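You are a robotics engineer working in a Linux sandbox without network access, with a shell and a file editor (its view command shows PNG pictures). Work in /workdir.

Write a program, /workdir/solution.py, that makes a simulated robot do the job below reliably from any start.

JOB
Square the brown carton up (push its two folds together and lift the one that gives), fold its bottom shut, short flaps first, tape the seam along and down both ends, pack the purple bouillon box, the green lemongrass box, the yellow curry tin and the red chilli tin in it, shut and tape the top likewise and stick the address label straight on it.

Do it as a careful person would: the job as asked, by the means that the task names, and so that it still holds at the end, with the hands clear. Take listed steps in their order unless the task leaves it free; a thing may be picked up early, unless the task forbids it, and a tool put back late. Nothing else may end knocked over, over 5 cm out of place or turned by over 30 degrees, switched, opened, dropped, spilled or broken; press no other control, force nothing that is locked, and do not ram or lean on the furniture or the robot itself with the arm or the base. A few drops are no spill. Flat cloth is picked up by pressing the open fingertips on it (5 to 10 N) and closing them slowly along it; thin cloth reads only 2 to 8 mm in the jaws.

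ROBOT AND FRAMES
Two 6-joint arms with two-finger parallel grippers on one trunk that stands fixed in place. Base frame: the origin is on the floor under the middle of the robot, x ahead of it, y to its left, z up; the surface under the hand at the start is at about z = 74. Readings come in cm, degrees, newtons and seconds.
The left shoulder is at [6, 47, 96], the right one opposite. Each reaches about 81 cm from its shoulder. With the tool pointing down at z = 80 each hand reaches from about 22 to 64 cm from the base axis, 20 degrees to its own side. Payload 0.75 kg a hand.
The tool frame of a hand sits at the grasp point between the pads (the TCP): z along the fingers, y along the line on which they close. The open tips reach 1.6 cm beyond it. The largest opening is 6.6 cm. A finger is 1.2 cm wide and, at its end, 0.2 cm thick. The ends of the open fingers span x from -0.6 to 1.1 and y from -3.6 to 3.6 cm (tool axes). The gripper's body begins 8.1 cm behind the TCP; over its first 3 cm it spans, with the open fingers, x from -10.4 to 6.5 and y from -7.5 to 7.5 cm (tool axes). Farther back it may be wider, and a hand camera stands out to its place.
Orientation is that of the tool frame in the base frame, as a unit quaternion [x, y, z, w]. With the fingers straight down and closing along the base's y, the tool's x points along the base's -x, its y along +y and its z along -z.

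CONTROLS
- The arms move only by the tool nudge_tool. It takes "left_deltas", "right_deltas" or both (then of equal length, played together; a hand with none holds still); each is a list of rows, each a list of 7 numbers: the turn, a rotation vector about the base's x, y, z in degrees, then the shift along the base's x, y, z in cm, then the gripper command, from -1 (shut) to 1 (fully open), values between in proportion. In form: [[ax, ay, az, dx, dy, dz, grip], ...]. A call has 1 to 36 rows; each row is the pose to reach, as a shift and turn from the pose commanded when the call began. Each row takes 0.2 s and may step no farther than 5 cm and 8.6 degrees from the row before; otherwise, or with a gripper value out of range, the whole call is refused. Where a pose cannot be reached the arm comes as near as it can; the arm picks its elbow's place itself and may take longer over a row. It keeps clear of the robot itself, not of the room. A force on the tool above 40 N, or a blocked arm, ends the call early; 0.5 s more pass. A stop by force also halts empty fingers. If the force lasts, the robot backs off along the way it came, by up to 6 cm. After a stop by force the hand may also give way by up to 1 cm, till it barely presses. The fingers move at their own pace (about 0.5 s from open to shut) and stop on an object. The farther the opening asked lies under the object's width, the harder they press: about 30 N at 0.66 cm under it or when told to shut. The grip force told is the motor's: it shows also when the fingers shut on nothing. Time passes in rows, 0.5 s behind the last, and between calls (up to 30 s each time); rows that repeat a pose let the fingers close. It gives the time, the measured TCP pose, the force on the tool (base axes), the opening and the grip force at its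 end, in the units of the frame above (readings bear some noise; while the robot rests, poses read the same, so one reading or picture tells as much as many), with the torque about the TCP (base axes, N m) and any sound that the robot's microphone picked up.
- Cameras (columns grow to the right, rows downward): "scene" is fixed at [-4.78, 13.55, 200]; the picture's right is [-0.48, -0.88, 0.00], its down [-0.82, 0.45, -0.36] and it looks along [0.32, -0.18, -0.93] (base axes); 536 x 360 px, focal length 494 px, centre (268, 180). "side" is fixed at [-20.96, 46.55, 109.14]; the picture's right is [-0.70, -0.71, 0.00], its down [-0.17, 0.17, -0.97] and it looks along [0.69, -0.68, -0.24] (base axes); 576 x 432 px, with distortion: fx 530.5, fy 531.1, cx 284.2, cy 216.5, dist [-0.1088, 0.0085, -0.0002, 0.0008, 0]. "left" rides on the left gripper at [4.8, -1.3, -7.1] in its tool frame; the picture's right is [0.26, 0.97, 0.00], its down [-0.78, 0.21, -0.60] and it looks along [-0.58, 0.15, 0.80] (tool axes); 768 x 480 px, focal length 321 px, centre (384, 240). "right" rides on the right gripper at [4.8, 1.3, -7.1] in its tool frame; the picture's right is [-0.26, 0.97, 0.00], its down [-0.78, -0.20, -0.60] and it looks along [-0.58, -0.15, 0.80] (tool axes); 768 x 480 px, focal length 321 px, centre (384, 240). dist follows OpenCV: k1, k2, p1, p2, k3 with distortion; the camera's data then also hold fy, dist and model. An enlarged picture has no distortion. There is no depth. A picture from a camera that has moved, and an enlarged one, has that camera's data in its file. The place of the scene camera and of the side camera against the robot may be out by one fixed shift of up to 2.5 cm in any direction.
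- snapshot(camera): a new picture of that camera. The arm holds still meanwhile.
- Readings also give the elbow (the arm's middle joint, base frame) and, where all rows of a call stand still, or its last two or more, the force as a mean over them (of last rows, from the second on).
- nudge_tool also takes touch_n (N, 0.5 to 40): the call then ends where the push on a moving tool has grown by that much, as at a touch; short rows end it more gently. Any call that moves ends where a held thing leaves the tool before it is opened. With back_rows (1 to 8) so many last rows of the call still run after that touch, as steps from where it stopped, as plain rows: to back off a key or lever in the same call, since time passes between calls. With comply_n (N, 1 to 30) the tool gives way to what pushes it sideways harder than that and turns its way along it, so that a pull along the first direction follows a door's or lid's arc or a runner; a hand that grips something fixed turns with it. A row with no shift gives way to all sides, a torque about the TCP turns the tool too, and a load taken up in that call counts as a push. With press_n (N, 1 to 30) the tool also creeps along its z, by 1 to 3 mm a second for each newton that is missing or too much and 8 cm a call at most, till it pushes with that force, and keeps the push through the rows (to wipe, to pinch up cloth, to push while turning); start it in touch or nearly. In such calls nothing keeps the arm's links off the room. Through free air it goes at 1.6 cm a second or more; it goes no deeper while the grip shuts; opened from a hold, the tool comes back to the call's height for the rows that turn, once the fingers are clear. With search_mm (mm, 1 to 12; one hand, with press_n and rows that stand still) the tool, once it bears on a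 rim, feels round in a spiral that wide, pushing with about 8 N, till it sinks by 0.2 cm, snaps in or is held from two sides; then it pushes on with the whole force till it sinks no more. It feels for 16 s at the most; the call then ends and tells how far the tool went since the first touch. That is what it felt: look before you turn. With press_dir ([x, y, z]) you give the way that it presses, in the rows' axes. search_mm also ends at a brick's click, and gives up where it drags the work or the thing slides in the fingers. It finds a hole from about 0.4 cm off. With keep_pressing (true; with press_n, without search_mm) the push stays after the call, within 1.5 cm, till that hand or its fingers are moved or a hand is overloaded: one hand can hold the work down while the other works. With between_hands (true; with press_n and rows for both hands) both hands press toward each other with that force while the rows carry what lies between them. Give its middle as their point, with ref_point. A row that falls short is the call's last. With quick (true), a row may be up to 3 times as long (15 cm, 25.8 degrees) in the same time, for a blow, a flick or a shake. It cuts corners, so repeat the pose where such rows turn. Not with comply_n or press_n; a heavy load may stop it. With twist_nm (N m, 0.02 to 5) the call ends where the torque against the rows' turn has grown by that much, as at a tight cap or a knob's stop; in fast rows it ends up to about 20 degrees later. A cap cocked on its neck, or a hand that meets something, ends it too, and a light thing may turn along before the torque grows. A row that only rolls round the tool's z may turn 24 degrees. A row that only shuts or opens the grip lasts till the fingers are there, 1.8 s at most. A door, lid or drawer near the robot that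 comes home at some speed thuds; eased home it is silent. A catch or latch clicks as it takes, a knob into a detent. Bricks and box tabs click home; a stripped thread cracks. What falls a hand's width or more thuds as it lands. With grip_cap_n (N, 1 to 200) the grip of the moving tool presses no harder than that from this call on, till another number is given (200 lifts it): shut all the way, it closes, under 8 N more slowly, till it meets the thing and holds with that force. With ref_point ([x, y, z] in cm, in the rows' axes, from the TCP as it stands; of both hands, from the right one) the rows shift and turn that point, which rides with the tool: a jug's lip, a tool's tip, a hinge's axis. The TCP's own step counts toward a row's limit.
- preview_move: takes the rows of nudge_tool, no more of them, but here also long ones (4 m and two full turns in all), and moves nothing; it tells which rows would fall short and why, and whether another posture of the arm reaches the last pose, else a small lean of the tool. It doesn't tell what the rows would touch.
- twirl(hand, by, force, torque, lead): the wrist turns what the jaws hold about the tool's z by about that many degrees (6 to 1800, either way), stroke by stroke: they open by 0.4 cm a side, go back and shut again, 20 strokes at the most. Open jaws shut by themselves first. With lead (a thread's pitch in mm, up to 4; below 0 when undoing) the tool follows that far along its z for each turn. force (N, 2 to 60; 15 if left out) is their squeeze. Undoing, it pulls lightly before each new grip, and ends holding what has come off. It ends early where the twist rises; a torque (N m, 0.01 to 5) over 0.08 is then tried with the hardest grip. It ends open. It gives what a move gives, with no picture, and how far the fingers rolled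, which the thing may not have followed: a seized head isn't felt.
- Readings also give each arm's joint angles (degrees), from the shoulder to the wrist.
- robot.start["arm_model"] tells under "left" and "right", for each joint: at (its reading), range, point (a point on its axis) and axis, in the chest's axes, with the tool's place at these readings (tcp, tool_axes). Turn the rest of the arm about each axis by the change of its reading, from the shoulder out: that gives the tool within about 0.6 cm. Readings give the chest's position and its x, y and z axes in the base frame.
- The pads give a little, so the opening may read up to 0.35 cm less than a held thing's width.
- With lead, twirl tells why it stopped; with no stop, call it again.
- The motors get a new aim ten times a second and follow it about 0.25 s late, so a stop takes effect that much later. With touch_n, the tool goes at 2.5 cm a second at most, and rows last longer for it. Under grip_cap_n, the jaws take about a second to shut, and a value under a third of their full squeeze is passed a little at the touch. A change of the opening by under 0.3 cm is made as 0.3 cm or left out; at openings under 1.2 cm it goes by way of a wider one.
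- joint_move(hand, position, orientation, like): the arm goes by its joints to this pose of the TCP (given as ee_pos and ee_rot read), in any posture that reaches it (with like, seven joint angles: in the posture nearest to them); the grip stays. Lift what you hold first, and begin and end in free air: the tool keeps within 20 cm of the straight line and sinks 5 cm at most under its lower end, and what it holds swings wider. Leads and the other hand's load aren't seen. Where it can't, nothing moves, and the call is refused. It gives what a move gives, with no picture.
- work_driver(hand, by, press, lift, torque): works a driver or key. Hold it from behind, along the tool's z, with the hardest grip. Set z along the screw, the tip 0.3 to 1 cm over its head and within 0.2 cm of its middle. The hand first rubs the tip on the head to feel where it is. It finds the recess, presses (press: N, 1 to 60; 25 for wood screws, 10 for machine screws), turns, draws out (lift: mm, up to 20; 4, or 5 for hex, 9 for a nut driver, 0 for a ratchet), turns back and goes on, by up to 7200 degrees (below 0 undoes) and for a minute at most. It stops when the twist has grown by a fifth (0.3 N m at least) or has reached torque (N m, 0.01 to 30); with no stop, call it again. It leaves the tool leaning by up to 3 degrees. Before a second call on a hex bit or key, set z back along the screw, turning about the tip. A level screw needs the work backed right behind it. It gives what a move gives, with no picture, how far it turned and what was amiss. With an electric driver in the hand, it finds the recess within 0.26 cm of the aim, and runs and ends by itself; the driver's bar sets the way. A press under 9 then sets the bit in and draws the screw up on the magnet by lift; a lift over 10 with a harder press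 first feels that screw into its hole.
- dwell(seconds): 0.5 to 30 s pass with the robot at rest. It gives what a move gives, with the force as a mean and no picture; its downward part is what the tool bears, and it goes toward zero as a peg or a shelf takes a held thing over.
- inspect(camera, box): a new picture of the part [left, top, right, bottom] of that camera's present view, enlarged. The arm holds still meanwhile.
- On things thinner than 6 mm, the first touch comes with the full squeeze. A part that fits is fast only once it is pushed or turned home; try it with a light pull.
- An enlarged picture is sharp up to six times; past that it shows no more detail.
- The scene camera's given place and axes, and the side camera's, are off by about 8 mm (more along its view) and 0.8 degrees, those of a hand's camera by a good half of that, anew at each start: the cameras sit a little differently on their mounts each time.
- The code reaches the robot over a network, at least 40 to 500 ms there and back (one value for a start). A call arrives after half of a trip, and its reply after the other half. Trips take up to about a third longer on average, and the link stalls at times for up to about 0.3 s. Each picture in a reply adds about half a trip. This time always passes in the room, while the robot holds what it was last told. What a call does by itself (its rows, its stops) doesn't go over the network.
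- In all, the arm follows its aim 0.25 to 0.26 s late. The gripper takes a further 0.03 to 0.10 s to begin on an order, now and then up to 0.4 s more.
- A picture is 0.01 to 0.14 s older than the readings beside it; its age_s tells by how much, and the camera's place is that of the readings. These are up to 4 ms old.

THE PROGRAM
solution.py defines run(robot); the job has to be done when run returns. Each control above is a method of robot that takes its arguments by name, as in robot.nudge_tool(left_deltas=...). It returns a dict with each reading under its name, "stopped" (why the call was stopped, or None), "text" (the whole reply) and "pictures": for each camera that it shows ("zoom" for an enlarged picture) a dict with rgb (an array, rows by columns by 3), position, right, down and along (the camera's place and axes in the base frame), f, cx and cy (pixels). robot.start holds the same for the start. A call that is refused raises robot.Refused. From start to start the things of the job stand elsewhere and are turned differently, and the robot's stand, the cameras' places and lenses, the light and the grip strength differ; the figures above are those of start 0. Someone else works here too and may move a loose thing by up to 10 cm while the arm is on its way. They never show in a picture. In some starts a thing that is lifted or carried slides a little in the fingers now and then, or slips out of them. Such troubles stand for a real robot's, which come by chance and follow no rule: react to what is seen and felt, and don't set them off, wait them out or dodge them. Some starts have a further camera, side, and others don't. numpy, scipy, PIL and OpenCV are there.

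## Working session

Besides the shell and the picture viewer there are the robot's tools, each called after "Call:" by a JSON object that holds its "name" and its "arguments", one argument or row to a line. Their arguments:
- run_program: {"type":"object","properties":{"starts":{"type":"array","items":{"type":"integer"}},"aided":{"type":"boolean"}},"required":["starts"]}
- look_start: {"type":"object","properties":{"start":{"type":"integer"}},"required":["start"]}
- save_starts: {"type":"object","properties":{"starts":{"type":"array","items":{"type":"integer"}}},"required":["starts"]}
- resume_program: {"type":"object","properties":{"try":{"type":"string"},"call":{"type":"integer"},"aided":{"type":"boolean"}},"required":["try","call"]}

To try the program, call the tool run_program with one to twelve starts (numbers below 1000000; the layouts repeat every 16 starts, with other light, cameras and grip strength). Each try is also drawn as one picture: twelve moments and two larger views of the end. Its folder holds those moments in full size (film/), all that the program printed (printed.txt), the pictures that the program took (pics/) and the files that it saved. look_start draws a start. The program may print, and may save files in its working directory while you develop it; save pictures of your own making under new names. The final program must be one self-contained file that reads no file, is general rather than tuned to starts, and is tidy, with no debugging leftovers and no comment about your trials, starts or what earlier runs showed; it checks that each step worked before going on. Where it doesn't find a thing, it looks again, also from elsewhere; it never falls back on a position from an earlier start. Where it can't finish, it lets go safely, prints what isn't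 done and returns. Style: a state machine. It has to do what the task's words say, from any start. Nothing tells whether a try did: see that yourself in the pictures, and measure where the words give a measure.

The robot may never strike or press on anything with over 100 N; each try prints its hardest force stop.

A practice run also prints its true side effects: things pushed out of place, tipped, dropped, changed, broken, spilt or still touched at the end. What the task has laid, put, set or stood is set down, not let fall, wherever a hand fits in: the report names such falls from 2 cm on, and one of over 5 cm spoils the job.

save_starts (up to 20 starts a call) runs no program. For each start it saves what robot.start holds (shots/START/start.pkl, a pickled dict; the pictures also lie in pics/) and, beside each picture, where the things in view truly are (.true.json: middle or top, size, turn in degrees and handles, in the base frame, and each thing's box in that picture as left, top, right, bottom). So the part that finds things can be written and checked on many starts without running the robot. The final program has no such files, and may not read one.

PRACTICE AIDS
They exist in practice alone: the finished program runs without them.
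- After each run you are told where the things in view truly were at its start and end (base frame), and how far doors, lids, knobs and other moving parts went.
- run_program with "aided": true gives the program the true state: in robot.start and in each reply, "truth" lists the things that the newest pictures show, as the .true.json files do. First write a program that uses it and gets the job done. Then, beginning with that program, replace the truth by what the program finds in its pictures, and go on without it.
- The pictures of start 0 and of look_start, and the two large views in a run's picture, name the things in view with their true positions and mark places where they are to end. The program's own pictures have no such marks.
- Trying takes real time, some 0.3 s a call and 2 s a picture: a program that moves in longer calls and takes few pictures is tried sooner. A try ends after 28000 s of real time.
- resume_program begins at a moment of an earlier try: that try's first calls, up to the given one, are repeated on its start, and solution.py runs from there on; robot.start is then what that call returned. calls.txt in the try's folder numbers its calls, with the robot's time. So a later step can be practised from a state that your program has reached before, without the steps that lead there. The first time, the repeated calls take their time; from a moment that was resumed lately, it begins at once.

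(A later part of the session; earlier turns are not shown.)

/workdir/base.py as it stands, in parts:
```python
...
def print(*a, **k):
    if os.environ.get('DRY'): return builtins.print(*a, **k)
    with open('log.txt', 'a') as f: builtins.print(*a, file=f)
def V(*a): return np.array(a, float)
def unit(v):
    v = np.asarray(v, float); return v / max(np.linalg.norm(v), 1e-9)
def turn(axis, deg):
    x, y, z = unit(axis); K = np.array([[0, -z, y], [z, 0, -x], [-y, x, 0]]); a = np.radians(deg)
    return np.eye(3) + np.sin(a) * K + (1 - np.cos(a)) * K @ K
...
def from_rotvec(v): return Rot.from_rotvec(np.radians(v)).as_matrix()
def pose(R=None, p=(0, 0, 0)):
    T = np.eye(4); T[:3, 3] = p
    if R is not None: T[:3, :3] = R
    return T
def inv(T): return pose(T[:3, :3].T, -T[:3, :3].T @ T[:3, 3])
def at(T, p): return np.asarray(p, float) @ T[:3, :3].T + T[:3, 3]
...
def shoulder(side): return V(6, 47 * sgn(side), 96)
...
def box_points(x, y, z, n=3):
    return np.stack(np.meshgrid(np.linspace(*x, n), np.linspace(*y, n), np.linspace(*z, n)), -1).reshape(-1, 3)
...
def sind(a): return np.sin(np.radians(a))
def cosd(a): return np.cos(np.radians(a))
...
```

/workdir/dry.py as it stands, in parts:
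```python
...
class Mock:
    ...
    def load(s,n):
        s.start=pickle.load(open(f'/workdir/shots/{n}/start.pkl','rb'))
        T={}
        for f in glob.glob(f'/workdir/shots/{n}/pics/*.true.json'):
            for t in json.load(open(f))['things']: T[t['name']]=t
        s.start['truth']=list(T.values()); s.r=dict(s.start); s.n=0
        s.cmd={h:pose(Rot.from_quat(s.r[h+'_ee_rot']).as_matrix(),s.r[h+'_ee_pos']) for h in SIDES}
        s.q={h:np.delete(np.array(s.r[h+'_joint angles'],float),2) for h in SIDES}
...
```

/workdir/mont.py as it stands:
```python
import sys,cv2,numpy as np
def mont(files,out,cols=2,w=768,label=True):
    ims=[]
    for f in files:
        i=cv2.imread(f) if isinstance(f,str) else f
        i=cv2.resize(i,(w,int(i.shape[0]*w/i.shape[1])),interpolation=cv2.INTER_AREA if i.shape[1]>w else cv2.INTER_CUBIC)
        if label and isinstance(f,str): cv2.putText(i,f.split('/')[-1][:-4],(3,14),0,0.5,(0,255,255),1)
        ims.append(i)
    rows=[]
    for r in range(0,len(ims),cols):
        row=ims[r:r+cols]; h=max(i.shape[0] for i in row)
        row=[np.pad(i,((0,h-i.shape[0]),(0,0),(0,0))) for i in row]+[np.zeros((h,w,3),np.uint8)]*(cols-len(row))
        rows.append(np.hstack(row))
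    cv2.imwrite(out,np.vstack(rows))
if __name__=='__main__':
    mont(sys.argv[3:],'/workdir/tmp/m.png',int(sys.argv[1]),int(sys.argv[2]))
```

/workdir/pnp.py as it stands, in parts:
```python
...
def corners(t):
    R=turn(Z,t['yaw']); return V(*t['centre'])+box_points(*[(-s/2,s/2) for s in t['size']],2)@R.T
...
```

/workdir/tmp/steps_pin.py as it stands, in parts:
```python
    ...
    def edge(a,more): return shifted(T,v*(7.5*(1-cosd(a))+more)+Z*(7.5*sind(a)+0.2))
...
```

View /workdir/tmp/m.png

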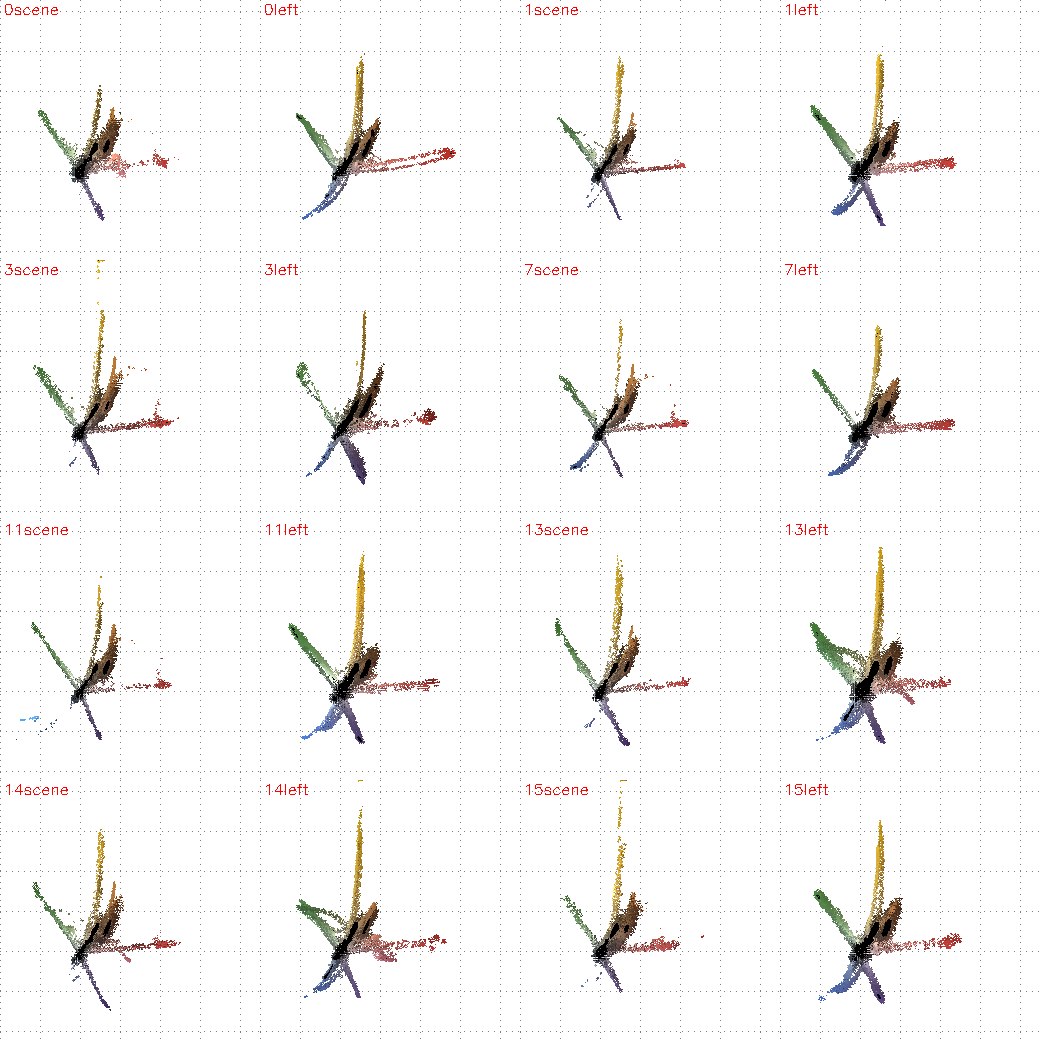

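```bash
cd /workdir && cat > eyes.py <<'E'
from base import *
# ---------------------------------------------------------------- pictures
HUES = dict(card=(58, 20, 0.36), tape=(62, 12, 0.85), yellow=(80, 11, 0.9), green=(125, 25, 0.6), red=(8, 20, 0.8), purple=(-64, 28, 0.45))

def table_white(rgb):
    """Colour of the grey table top, the commonest nearly neutral bright tone."""
    p = cv2.blur(rgb, (3, 3))[::3, ::3].reshape(-1, 3) + 1.0
    p = p[(p.mean(1) > np.median(p.mean(1))) & (p.max(1) < 250)]
    chroma, mid = np.log(p[:, :2] / p[:, 1:]), np.zeros(2)
    for radius in (0.35, 0.2, 0.1, 0.06):
        near = np.linalg.norm(chroma - mid, axis=1) < radius
        if near.sum() < 20:
            break
        mid, white = np.median(chroma[near], 0), np.median(p[near], 0)
    return white

class View:
    """A picture with its camera; colours are taken relative to the table."""
    def __init__(self, pic, white):
        self.f, self.c = pic['f'], V(pic['cx'], pic['cy']) - 0.5
        self.cam = pose(np.column_stack([pic['right'], pic['down'], pic['along']]), pic['position'])
        self.rgb = pic['rgb']
        self.size = V(*self.rgb.shape[1::-1])
        p = (cv2.GaussianBlur(self.rgb.astype(np.float32), (0, 0), 0.7) / white + 0.03).astype(np.float32)
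        self.light = p.mean(2)
        a, b = np.log(p[..., 0] / p[..., 1]), np.log(p[..., 1] / p[..., 2])
        self.hue, self.chroma = np.degrees(np.arctan2(b, a)), np.hypot(a, b)
        self.dark = ((self.light < 0.45) & (self.chroma < 0.15) | (self.light < 0.09)).astype(np.float32)
    def tint(self, name):
        hue, spread, full = HUES[name]
        off = np.abs((self.hue - hue + 180) % 360 - 180)
        return (np.clip(self.chroma / full, 0, 1) * np.clip(2 - off / spread, 0, 1)).astype(np.float32)
    def local(self, P): return at(inv(self.cam), P)
    def flat(self, P): return self.c + self.f * P[..., :2] / np.maximum(P[..., 2:], 1e-3)
    def pixel(self, P): return self.flat(self.local(P))
    def on_level(self, uv, z):
        uv = np.asarray(uv, float)
        d = np.concatenate([(uv - self.c) / self.f, np.ones_like(uv[..., :1])], -1) @ self.cam[:3, :3].T
        return self.cam[:3, 3] + d * ((z - self.cam[2, 3]) / d[..., 2:])

def sample(image, uv):
    uv = uv.astype(np.float32)
    return cv2.remap(image, uv[..., 0].reshape(len(uv), -1), uv[..., 1].reshape(len(uv), -1), cv2.INTER_LINEAR,
                     borderMode=cv2.BORDER_REPLICATE).reshape(uv.shape[:-1])

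def hulls(view, solids):
    """Outline of each convex solid (camera frame): pixels, depths and weights of its corners."""
    out = []
    for P in solids:
        front, eye = P[:, 2] > 0.5, np.eye(len(P))
        W = [eye[i] for i in np.flatnonzero(front)]
        for i in np.flatnonzero(front):
            for j in np.flatnonzero(~front):
                t = (P[i, 2] - 0.5) / (P[i, 2] - P[j, 2])
                W.append(eye[i] * (1 - t) + eye[j] * t)
        if len(W) < 3:
            out.append(None)
            continue
        W = np.array(W)
        uv = view.flat(W @ P)
        order = cv2.convexHull(uv.astype(np.float32), returnPoints=False)[:, 0]
        out.append((uv[order], W[order] @ P[:, 2], W[order]))
    return out

def paint(view, outlines):
    mask = np.zeros(view.light.shape, np.uint8)
    for o in outlines:
        if o is not None:
            cv2.fillConvexPoly(mask, np.round(o[0] * 8).astype(np.int32), 1, cv2.LINE_8, 3)
    return mask.astype(np.float32)

def rim_points(view, solids, step=5.0):
    """Points on the silhouette: solid, corner weights, pixel and outward normal."""
    outlines, rows = hulls(view, solids), []
    for k, o in enumerate(outlines):
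        if o is None:
            continue
        uv, depth, W = o
        for i in range(len(uv)):
            a, d = uv[i - 1], uv[i] - uv[i - 1]
            with np.errstate(divide='ignore', invalid='ignore'):
                ends = np.sort([(4 - a) / d, (view.size - 5 - a) / d], axis=0)
            lo, hi = max(0, *ends[0]), min(1, *ends[1])
            n = int(np.linalg.norm(d) * (hi - lo) / step + 0.5) if hi > lo else 0
            if n:
                t = (lo + (hi - lo) * (np.arange(n) + 0.5) / n)[:, None]
                s = t / depth[i] / ((1 - t) / depth[i - 1] + t / depth[i])
                rows.append((np.full(n, k), W[i - 1] * (1 - s) + W[i] * s, a + t * d, np.tile(unit([d[1], -d[0]]), (n, 1))))
    if not rows:
        return np.zeros(0, int), np.zeros((0, solids.shape[1])), np.zeros((0, 2)), np.zeros((0, 2))
    which, W, uv, normal = map(np.concatenate, zip(*rows))
    cover = sample(paint(view, outlines), uv[:, None] + normal[:, None] * V(2, 4.5, -2.5)[:, None])
    keep = (cover[:, :2].max(1) < 0.3) & (cover[:, 2] > 0.5)
    return which[keep], W[keep], uv[keep], normal[keep]

def find_edges(view, tint, uv, normal, reach):
    """How far along each normal the colour ends, and whether that is a free edge."""
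    w = int(max(2, reach / 5))
    line = uv[:, None] + normal[:, None] * np.arange(-reach - w - 1, reach + w + 2)[:, None]
    total = lambda image: np.cumsum(np.pad(sample(image, line), ((0, 0), (1, 0))), axis=1)
    c, dark, rows = total(tint), total(view.dark), np.arange(len(uv))
    drop = (2 * c[:, w:-w] - c[:, :-2 * w] - c[:, 2 * w:]) / w
    offset = np.arange(drop.shape[1]) - reach - 1.5
    blocked = dark[:, 2 * w:] - dark[:, w:-w] > 0.4 * w
    i = np.argmax((drop * ~blocked * np.exp(-0.5 * (offset / reach) ** 2))[:, 1:-1], axis=1) + 1
    a, b, c = drop[rows, i - 1], drop[rows, i], drop[rows, i + 1]
    found = offset[i] + 0.5 * (a - c) / np.minimum(a - 2 * b + c, -1e-3)
    beyond = sample(view.dark, uv + normal * (found + w + 1)[:, None])
    hidden = sample(view.dark, line[:, reach + w - 2:reach + w + 6]).max(1) > 0.5
    return found, (b > 0.33) & (b >= a) & (b >= c) & ~blocked[rows, i] & (beyond < 0.5), hidden

def fit(view, tint, model, start, spread, reach):
    """Fit the silhouette of model(x), convex solids in the view's world, to a colour.
    spread: prior deviations or covariance. Gives x, its covariance, the share of the visible rim found, and its length."""
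    x0 = np.array(start, float)
    x, spread = x0.copy(), np.asarray(spread, float)
    prior = np.linalg.inv(spread if spread.ndim == 2 else np.diag(spread ** 2))
    cov, share, count = np.linalg.inv(prior), 0.0, 0
    reaches = [int(max(4, reach * 0.62 ** k)) for k in range(int(np.log(max(reach, 4) / 4) / 0.478) + 3)]
    for reach in reaches[:1] + reaches:
        solids = view.local(model(x))
        which, W, uv, normal = rim_points(view, solids)
        if len(uv) < 4:
            return x0, np.linalg.inv(prior), 0.0, 0
        found, good, hidden = find_edges(view, tint, uv, normal, reach)
        across = lambda S: np.sum(view.flat(np.einsum('nk,nkj->nj', W, S[which])) * normal, axis=1)
        J = np.column_stack([(across(view.local(model(x + 0.01 * e))) - across(solids)) / 0.01 for e in np.eye(len(x))])
        step = np.zeros(len(x))
        for scale in (1.0, 0.6, 0.35, 0.25):
            weight = good / (1 + ((found - J @ step) / (scale * reach)) ** 2) ** 2 / max(1.5, reach / 3) ** 2
            cov = np.linalg.inv(J.T * weight @ J + prior)
            step = cov @ (J.T * weight @ found + prior @ (x0 - x))
        x += step
        hit = good & (np.abs(found - J @ step) < 1.6)
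        count, share = int(hit.sum()), hit.sum() / max(1, (hit | ~hidden).sum())
    DEBUG.update(view=view, uv=uv, normal=normal, found=found - J @ step, good=good, hit=hit, hidden=hidden, solids=view.local(model(x)))
    return x, cov, share, count
DEBUG = {}
def drawn(d=None):
    d = d or DEBUG; im = np.ascontiguousarray(d['view'].rgb[..., ::-1])
    for o in hulls(d['view'], d['solids']):
        if o is not None: cv2.polylines(im, [np.round(o[0] * 8).astype(np.int32)], True, (255, 200, 0), 1, cv2.LINE_AA, 3)
    for p, h, g, k in zip(d['uv'], d['hit'], d['good'], d['hidden']):
        if h or not k: cv2.circle(im, tuple(np.round(p).astype(int).tolist()), 2, (0, 255, 0) if h else (0, 0, 255), -1)
    return im

CUBE = box_points((0, 1), (0, 1), (0, 1), 2)
BOARD = 0.35
def slab(corner, a, b, c): return corner + CUBE @ np.array([a, b, c])
DIM = dict(gap=0.35, long=7.6, short=7.5, over=0.0)
def carton_solids(square, upper, lower):
    """Walls and flaps (front, right, back, left) in the front wall's frame: x along it, y down the tube, z inward."""
    e, out = V(cosd(square), 0, sind(square)), []
    corner = V(-11, 0, BOARD / 2)
    for k, (d, length) in enumerate(((X, 22), (e, 15), (-X, 22), (-e, 15))):
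        n, (half, flap), g = np.cross(Y, d), ((5.1, DIM['long']), (4.72, DIM['short']))[k % 2], DIM['gap']
        out.append(slab(corner - Y * half - d * DIM['over'], d * (length + 2 * DIM['over']), Y * 2 * half, n * BOARD))
        for h, a in ((-Y, upper[k]), (Y, lower[k])):
            along, face = h * cosd(a) - n * sind(a), n * cosd(a) + h * sind(a)
            out.append(slab(corner + h * half + (n - face) * BOARD / 2 + d * g, d * (length - 2 * g), along * flap, face * BOARD))
        corner = corner + d * length
    return np.array(out)
def nudged(x, pivot):
    """Rigid motion by shift x[:3] and rotation vector x[3:6] about a pivot."""
    R = from_rotvec(x[3:6]); return pose(R, pivot + x[:3] - R @ pivot)
E
cat > tmp/t3.py <<'E'
import os,sys,json; os.environ['DRY']='1'; sys.path.insert(0,'/workdir')
from eyes import *
out={}; tiles=[]
for s in (19,20,24,31):
    truth,data=pickle.load(open(f'runs/075_start{s}/data.pkl','rb')); c=truth['brown carton']
    F=pose(turn(Z,c['yaw']),V(*c['centre'][:2],74.175)); S=at(F,carton_solids(2,[0]*4,[0]*4)); out[s]=[]
    W={cam:np.median([table_white(p['rgb']) for k,p,r in data if k==cam],0) for cam in('scene','left','right')}
    t0=time.time()
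    for i,(cam,pic,r) in enumerate(data):
        if i in (0,2,3): continue
        v=View(pic,W['scene' if cam=='zoom' else cam]); piv=v.cam[:3,3]
        x,cov,share,n=fit(v,v.tint('card'),lambda x: at(inv(nudged(x,piv)),S),np.zeros(6),[2,2,2,1,1,1] if cam=='zoom' else [1,1,1,4,4,4],40)
        if cam=='zoom': print(s,x,np.sqrt(np.diag(cov)),share,n)
        else: out[s].append((cam,x,cov,share,n,r,v.cam))
        if s==19 and i in(1,5,12,30,35,40): tiles.append(drawn())
    print(s,time.time()-t0,np.array([o[3] for o in out[s]]).round(1))
pickle.dump(out,open('tmp/cal.pkl','wb'))
for i,t in enumerate(tiles): cv2.imwrite(f'tmp/a{i}.png',t)
E
python3 tmp/t3.py; python3 mont.py 3 520 tmp/a?.png
```

```text
19 [-0.29 -4.2   1.1   0.98 -0.17  0.57] [0.79 0.61 0.29 0.35 0.44 0.11] 0.9795918367346939 240
19 2.5671098232269287 [1.  1.  1.  1.  0.9 1.  1.  1.  1.  0.9 1.  1.  1.  1.  1.  1.  1.  1.  0.9 1.  1.  1.  1.  1.  1.  1.  0.9 1.  0.9 1.  0.9 1.  1.  1.  1.  1.  0.9 1.  1.
 0.9 1.  0.9 1.  0.9]
20 [ 1.14 -0.55  2.5   0.83 -0.18 -0.5 ] [0.69 0.38 0.31 0.23 0.39 0.1 ] 0.9957627118644068 235
20 2.6505889892578125 [1.  0.9 0.9 0.9 1.  1.  1.  1.  1.  1.  0.9 1.  1.  1.  1.  0.9 1.  1.  0.9 1.  1.  0.9 1.  1.  0.9 1.  1.  1.  1.  1.  0.9 1.  0.9 0.9 1.  1.  1.  1.  1.
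 1.  1.  1.  1.  1. ]
24 [-1.26 -0.2   0.47 -0.55 -0.87  0.53] [0.65 0.69 0.27 0.41 0.39 0.1 ] 0.8473282442748091 222
24 2.674185037612915 [0.9 0.9 0.9 0.9 0.9 0.9 0.9 0.9 0.9 0.8 0.9 0.9 0.9 0.9 0.9 0.9 0.9 0.9 0.9 0.9 0.9 0.9 0.9 0.9 1.  0.9 0.9 0.9 0.9 0.9 0.9 0.9 0.9 0.9 1.  0.9 0.9 1.  0.9
 0.8 0.8 0.9 0.8 0.9]
31 [ 1.97 -2.62  1.67  0.06  0.38 -0.84] [0.83 0.95 0.39 0.49 0.46 0.16] 0.9637681159420289 133
31 2.448873281478882 [0.6 1.  1.  1.  0.9 1.  1.  1.  1.  1.  0.9 1.  1.  0.9 1.  0.9 0.9 1.  0.9 0.9 1.  0.9 0.9 1.  1.  1.  1.  0.9 1.  0.9 1.  1.  1.  1.  1.  1.  0.9 0.9 1.
 0.9 1.  1.  1.  1. ]
```

View /workdir/tmp/m.png

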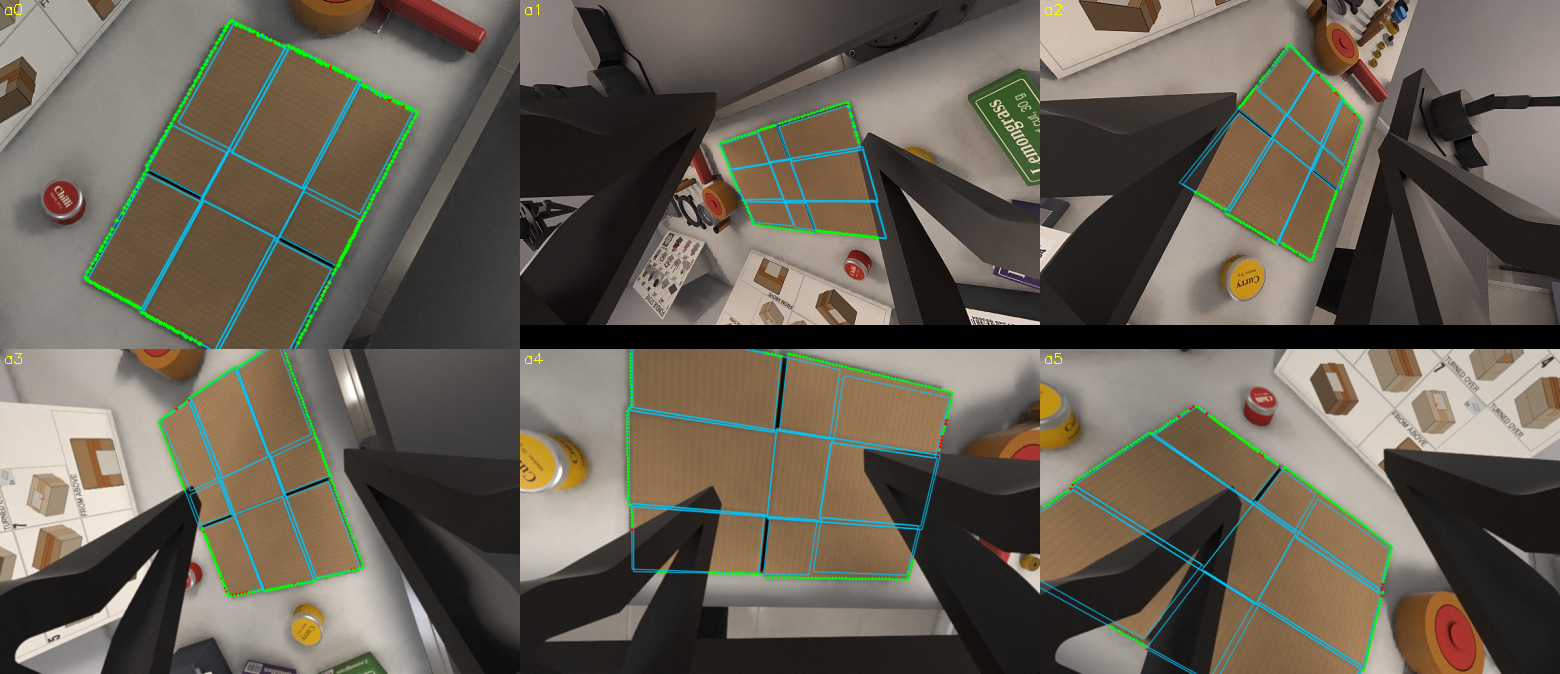

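```bash
cd /workdir && cat > tmp/t4.py <<'E'
import os,sys,json; os.environ['DRY']='1'; sys.path.insert(0,'/workdir')
from eyes import *
out=pickle.load(open('tmp/cal.pkl','rb'))
def joints(side,q):
    s=sgn(side); sh=shoulder(side); R=turn(Z,-s*q[0]); ax=[-s*Z,R@Y]; R=R@turn(Y,q[1]); e=sh+R@V(6,0,30); ax.append(R@Y); R=R@turn(Y,q[2]-90); w=e+R@V(30,0,0)
    ax.append(-s*R@X); R=R@turn(X,-s*q[3]); ax.append(R@Y); R=R@turn(Y,q[4]); ax.append(-s*R@X)
    return np.array(ax),np.array([sh,sh,e,w,w,w])
def jac(side,q,P):
    a,p=joints(side,q); return np.vstack([np.radians(np.cross(a,P-p)).T,a.T])
def load(side,q):
    a,p=joints(side,q); T,e,w=fk(side,q,True); ms=[(0.8,(p[0]+e)/2),(0.7,(e+w)/2),(0.9,at(T,(-1.0,0,-11)))]
    return np.array([sum(m*a[j]@np.cross(c-p[j],-Z) for k,(m,c) in enumerate(ms) if k>=(0,0,1,2,2,2)[j]) for j in range(6)])/10
if __name__=='__main__':
  for s in out:
    for side in SIDES:
        E=[];D=[]
        for cam,x,cov,share,n,r,C in out[s]:
            if cam!=side or share<0.8: continue
            q=np.delete(np.array(r[side+'_joint angles']),2); T=pose(Rot.from_quat(r[side+'_ee_rot']).as_matrix(),r[side+'_ee_pos']); tip=at(T,(0,0,TIP))
            d=at(nudged(x,C[:3,3]),tip)-tip; E.append(np.r_[d,T[:3,:3].T@d,T[:3,:3].T@x[3:]]); D.append(np.r_[q,np.linalg.lstsq(np.vstack([jac(side,q,C[:3,3]),0.05*np.eye(6)]),np.r_[x,np.zeros(6)],rcond=None)[0],load(side,q)[1:]])
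        E=np.array(E); print(s,side[0],len(E),'base',E[:,:3].mean(0),E[:,:3].std(0),'tool',E[:,3:6].mean(0),E[:,3:6].std(0),'rot',E[:,6:].mean(0),E[:,6:].std(0))
        D=np.array(D); print('     dq',D[:,6:12].mean(0),D[:,6:12].std(0))
        if s==19 and side=='right': np.set_printoptions(precision=1); print(D[np.argsort(D[:,15])][::2]); np.set_printoptions(precision=2)
E
python3 tmp/t4.py
```

```text
19 l 22 base [0.99 0.6  0.28] [0.81 0.81 0.8 ] tool [-0.47 -1.33 -0.28] [0.82 0.62 0.48] rot [ 2.36 -0.08 -1.55] [1.91 1.78 1.15]
     dq [-1.6   0.05  0.2   3.36  1.09 -1.01] [0.5  0.64 1.06 1.05 0.98 1.25]
19 r 22 base [ 0.05  0.14 -0.11] [0.32 0.45 0.22] tool [ 0.03 -0.52  0.13] [0.2  0.2  0.15] rot [ 0.73  1.14 -0.07] [0.75 0.85 0.59]
     dq [ 0.59  0.4   0.23 -1.72 -0.19  0.79] [0.82 0.93 1.34 1.06 1.05 1.11]
[[  68.9    7.8  129.6  -96.1   45.5  -91.8    0.5    0.8    0.5   -3.9    0.2    3.3    4.9    2.9    0.4   -0.5    0.1]
 [  72.8   29.7   87.5  -50.5   90.4  -70.4    0.4    1.1   -1.1   -2.1    0.2    0.3    7.1    3.1    0.5   -0.4    0. ]
 [  77.1   16.4   93.2  -41.9   95.4  -48.3    0.6    0.8   -0.1   -2.2    0.     1.1    6.1    3.3    0.5   -0.3   -0. ]
 [  69.2   40.1   64.9  -38.4   96.1  -55.6    0.5    1.    -0.8   -2.3    0.4    0.7    8.2    3.4    0.4   -0.2   -0. ]
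 [  15.7  -50.   163.7   92.9   32.8   83.8    3.9   -0.3   -0.3    0.3   -3.     0.3    0.2    4.    -0.4   -0.2   -0. ]
 [  33.4   43.5   47.8   31.5  108.9   39.5   -0.2   -1.6    3.4   -1.1   -1.2   -1.     8.5    3.5   -0.4   -0.2    0. ]
 [  82.2  -16.5  137.   -67.3   52.  -102.1    1.4    1.4    0.    -3.2    0.4    3.     2.9    3.5    0.5   -0.2    0. ]
 [  70.1  -13.7  128.8  -60.5   57.9  -72.1    1.3    1.    -0.    -3.     0.5    2.6    3.4    3.6    0.5   -0.1   -0. ]
 [  61.5   24.6   86.4  -27.8   64.9 -133.1    0.4    0.6   -0.3   -1.5   -0.6    0.6    7.1    3.5    0.3   -0.     0. ]
 [  23.7  -18.   128.6   32.2   73.   -19.1    0.5    0.8   -0.3   -1.6    0.2    0.3    2.9    3.6   -0.4   -0.     0. ]
 [  37.5  -14.5  138.5   17.3   46.4    5.7   -0.1    0.8   -0.3   -1.2    0.4   -0.1    3.     3.3   -0.1    0.2    0. ]]
20 l 22 base [ 0.95  0.03 -0.04] [0.77 0.49 0.63] tool [ 0.06 -0.99  0.55] [0.61 0.49 0.49] rot [ 1.65  0.23 -4.1 ] [1.4  1.33 0.72]
     dq [-1.1   1.02 -1.02  2.62  0.7   2.02] [0.63 0.6  0.88 0.88 0.74 0.88]
20 r 22 base [ 0.12 -0.07 -0.16] [0.35 0.37 0.2 ] tool [0.08 0.06 0.4 ] [0.28 0.27 0.15] rot [ 0.16  0.24 -3.25] [0.91 0.83 0.28]
     dq [ 0.19  0.6  -0.16 -0.5   0.5  -2.88] [0.76 0.72 0.96 0.88 0.72 0.82]
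24 l 22 base [-0.09 -0.08  0.05] [0.29 0.17 0.27] tool [0.25 0.07 0.06] [0.23 0.24 0.14] rot [ 0.79 -0.08 -1.1 ] [0.48 0.42 0.3 ]
     dq [ 0.29  0.05 -0.06  0.78  0.06  0.75] [0.64 0.86 1.25 1.57 1.19 1.47]
24 r 21 base [-0.21  0.39 -0.49] [0.34 0.29 0.21] tool [-0.51 -0.28  0.22] [0.31 0.39 0.24] rot [ 1.06  0.23 -1.47] [1.06 0.88 0.33]
     dq [ 0.63 -0.13  1.41 -0.78 -2.19 -0.31] [0.48 0.57 1.06 1.66 0.7  1.84]
31 l 21 base [-0.89 -0.6  -0.3 ] [0.51 0.39 0.53] tool [-0.12  0.91  0.09] [0.66 0.6  0.54] rot [-0.05  0.62  2.88] [1.51 1.77 0.28]
     dq [ 1.24 -0.37  2.01 -0.51 -3.13 -2.1 ] [0.44 0.98 1.64 2.62 1.73 3.04]
31 r 22 base [ 0.08  0.18 -0.51] [0.18 0.28 0.22] tool [-0.25  0.    0.54] [0.23 0.21 0.11] rot [-0.13 -0.19 -0.86] [0.3  0.62 0.34]
     dq [ 0.16  0.5   0.5   0.55 -1.11 -0.73] [0.71 0.76 0.99 1.04 0.66 0.98]
```

```bash
cd /workdir && cat > tmp/t5.py <<'E'
import sys; sys.path.insert(0,'/workdir/tmp')
from t4 import *
np.set_printoptions(precision=1)
PR=np.diag(1/V(1,1,1,4,4,4)**2)
def carry(P,Q):
    d=Q-P; K=np.array([[0,d[2],-d[1]],[-d[2],0,d[0]],[d[1],-d[0],0]])*np.pi/180; M=np.eye(6); M[:3,3:]=K; return M
def design(side,q,C,T,kind):
    J=jac(side,q,C[:3,3]); R=T[:3,:3]; B=np.zeros((6,6)); B[:3,:3]=R; B[3:,3:]=R; t=load(side,q)
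    cols=[J,B,carry(V(40,-10,74),C[:3,3])[:,5:]]; sd=[[2]*6,[.3]*3+[.4]*3,[.3]]
    if 'f' in kind: cols.append((J*t/V(1,5,3,.5,.5,.1))[:,1:]); sd.append([1]*5)
    if 's' in kind: cols.append((J*np.tanh(t/V(1,.5,.3,.05,.05,.02)))[:,1:]); sd.append([1]*5)
    if 'g' in kind: cols.append(J*(q-V(45,10,100,0,60,0))/60); sd.append([1]*6)
    if 'b' in kind: cols.append(carry(shoulder(side),C[:3,3])); sd.append([.5]*3+[1]*3)
    return np.hstack(cols),np.concatenate(sd)
for kind in ('','f','s','fs','g','b','fsgb'):
  tot=[]
  for s in out:
    for side in SIDES:
        rows=[]
        for cam,x,cov,share,n,r,C in out[s]:
            if cam!=side or share<0.8: continue
            q=np.delete(np.array(r[side+'_joint angles']),2); T=pose(Rot.from_quat(r[side+'_ee_rot']).as_matrix(),r[side+'_ee_pos'])
            I=np.linalg.inv(cov)-PR+1e-4*np.eye(6); y=np.linalg.solve(I,np.linalg.solve(cov,x)); Rm=np.linalg.inv(I)+np.diag([.05]*3+[.1]*3)**2
            A,sd=design(side,q,C,T,kind); rows.append((A,y,np.linalg.inv(Rm),carry(C[:3,3],at(T,(0,0,TIP))),Rm))
        def solve(rs): return np.linalg.solve(sum(A.T@W@A for A,y,W,*_ in rs)+np.diag(1/sd**2),sum(A.T@W@y for A,y,W,*_ in rs))
        e=[]
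        for i,(A,y,W,M,Rm) in enumerate(rows):
            p=solve(rows[:i]+rows[i+1:]); S=np.diag([.3]*3+[1]*3)**2; d=M@S@np.linalg.solve(S+Rm,y-A@p); e.append((np.linalg.norm(d[:3]),np.linalg.norm(d[3:])))
        tot.append(np.sqrt(np.mean(np.square(e),0)))
        if kind in('','fs'): p=solve(rows); print('  ',s,side[0],p[:6],p[6:12],p[12:13],p[13:18],p[18:])
  print(repr(kind),'tip',np.array(tot)[:,0].round(2).tolist(),'rot',np.array(tot)[:,1].round(2).tolist())
E
python3 tmp/t5.py
```

```text
   19 l [-1.4 -0.3 -0.2  3.7  1.5 -0.9] [-0.4 -0.3  0.1  0.5 -0.1  0.1] [-0.4] [] []
   19 r [ 0.4 -0.1  0.  -1.3  0.1  0.3] [-0.2 -0.3  0.2  0.2  0.8  0.1] [-0.1] [] []
   20 l [-1.1  0.  -0.2  2.5  1.1  2.3] [ 0.2 -0.2  0.8  0.5  0.2 -0.1] [-0.6] [] []
   20 r [-0.1 -0.1 -0.3 -0.4  1.3 -3.4] [-0.1  0.   0.6  0.4 -0.1 -0.2] [-0.4] [] []
   24 l [-0.2  0.3 -0.3  0.7  0.2  0.4] [ 0.4  0.2  0.   0.3  0.  -0.1] [0.3] [] []
   24 r [ 0.4 -0.5  0.7 -0.4 -1.5 -1. ] [-0.5  0.1  0.3  0.2  0.3 -0.1] [-0.2] [] []
   31 l [ 1.  -0.3  0.4 -0.6 -2.  -2. ] [-0.3  0.5  0.   0.7  0.2  0. ] [0.2] [] []
   31 r [-0.1 -0.2  0.   0.9 -0.1 -1.7] [-0.2 -0.1  0.7  0.4  0.  -0.1] [-0.6] [] []
'' tip [0.16, 0.18, 0.2, 0.19, 0.21, 0.2, 0.25, 0.16] rot [0.28, 0.32, 0.35, 0.33, 0.38, 0.41, 0.49, 0.24]
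'f' tip [0.17, 0.19, 0.19, 0.18, 0.21, 0.19, 0.24, 0.16] rot [0.28, 0.31, 0.32, 0.31, 0.34, 0.38, 0.46, 0.24]
's' tip [0.17, 0.19, 0.2, 0.19, 0.21, 0.2, 0.25, 0.16] rot [0.27, 0.31, 0.31, 0.32, 0.35, 0.4, 0.47, 0.24]
   19 l [-1.4 -0.4  0.1  3.7  1.5 -0.9] [-0.4 -0.3  0.1  0.5 -0.1  0.1] [-0.4] [ 0.2 -0.3 -0.1  0.1 -0.4] [-0.1  0.   0.  -0.1  0.2]
   19 r [ 0.4 -0.1  0.  -1.3  0.1  0.3] [-0.2 -0.3  0.1  0.2  0.8  0.1] [-0.1] [-0.  -0.1 -0.2 -0.  -0.2] [0.1 0.  0.1 0.  0.1]
   20 l [-1.1 -0.  -0.1  2.5  1.1  2.3] [ 0.2 -0.2  0.7  0.4  0.1 -0.1] [-0.5] [ 0.1 -0.1 -0.1 -0.1 -0.2] [-0.  -0.  -0.  -0.   0.1]
   20 r [-0.1  0.2 -0.3 -0.3  1.3 -3.3] [-0.1  0.1  0.6  0.4 -0.2 -0.2] [-0.4] [-0.2 -0.1 -0.2  0.  -0.1] [ 0.2 -0.1  0.1  0.   0. ]
   24 l [-0.2  0.4 -0.3  0.6  0.3  0.4] [ 0.4  0.2 -0.1  0.2 -0.1 -0.1] [0.3] [ 0.  -0.1 -0.1 -0.2 -0.1] [ 0.1 -0.1 -0.1 -0.   0. ]
   24 r [ 0.4 -0.8  0.6 -0.5 -1.6 -1. ] [-0.5  0.   0.4  0.1  0.3 -0.1] [-0.1] [ 0.3  0.1  0.   0.  -0.3] [-0.2  0.2  0.1  0.   0.2]
   31 l [ 1.  -0.8  0.5 -0.6 -2.1 -2. ] [-0.3  0.5  0.1  0.7  0.2  0. ] [0.1] [ 0.3 -0.   0.1  0.  -0.2] [-0.2  0.1  0.  -0.   0.1]
   31 r [-0.1 -0.1 -0.1  0.9 -0.1 -1.7] [-0.2 -0.1  0.6  0.4  0.1 -0.1] [-0.6] [-0.   0.1  0.   0.  -0.2] [-0.  -0.  -0.   0.   0.1]
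'fs' tip [0.17, 0.19, 0.19, 0.18, 0.21, 0.19, 0.24, 0.16] rot [0.28, 0.31, 0.32, 0.32, 0.34, 0.38, 0.46, 0.23]
'g' tip [0.16, 0.19, 0.18, 0.18, 0.2, 0.19, 0.24, 0.15] rot [0.27, 0.31, 0.31, 0.31, 0.37, 0.37, 0.47, 0.24]
'b' tip [0.15, 0.19, 0.2, 0.17, 0.19, 0.15, 0.15, 0.15] rot [0.23, 0.32, 0.3, 0.3, 0.3, 0.31, 0.24, 0.25]
'fsgb' tip [0.15, 0.19, 0.18, 0.18, 0.19, 0.15, 0.16, 0.14] rot [0.24, 0.34, 0.32, 0.32, 0.32, 0.32, 0.24, 0.22]
```

```bash
cd /workdir
python3 - <<'E'
import pickle,numpy as np
for s in (0,3,7,15):
    r=pickle.load(open(f'/workdir/shots/{s}/start.pkl','rb')); m=r['arm_model']['right']
    print(r['chest position'],r['chest axes'][0],[ (np.round(j['point'],1).tolist()) for j in (m['joints'] if 'joints' in m else [])][:2], list(m))
E
```

```text
[0.0, 0.02, 96.01] [1.0, -0.0002, 0.0] [] ['at', 'range', 'point', 'axis', 'slides', 'tcp', 'tool_axes']
[0.01, 0.0, 96.0] [1.0, -0.0002, 0.0] [] ['at', 'range', 'point', 'axis', 'slides', 'tcp', 'tool_axes']
[0.01, -0.0, 96.01] [1.0, -0.0002, 0.0] [] ['at', 'range', 'point', 'axis', 'slides', 'tcp', 'tool_axes']
[-0.01, 0.0, 95.98] [1.0, 0.0, 0.0] [] ['at', 'range', 'point', 'axis', 'slides', 'tcp', 'tool_axes']
```

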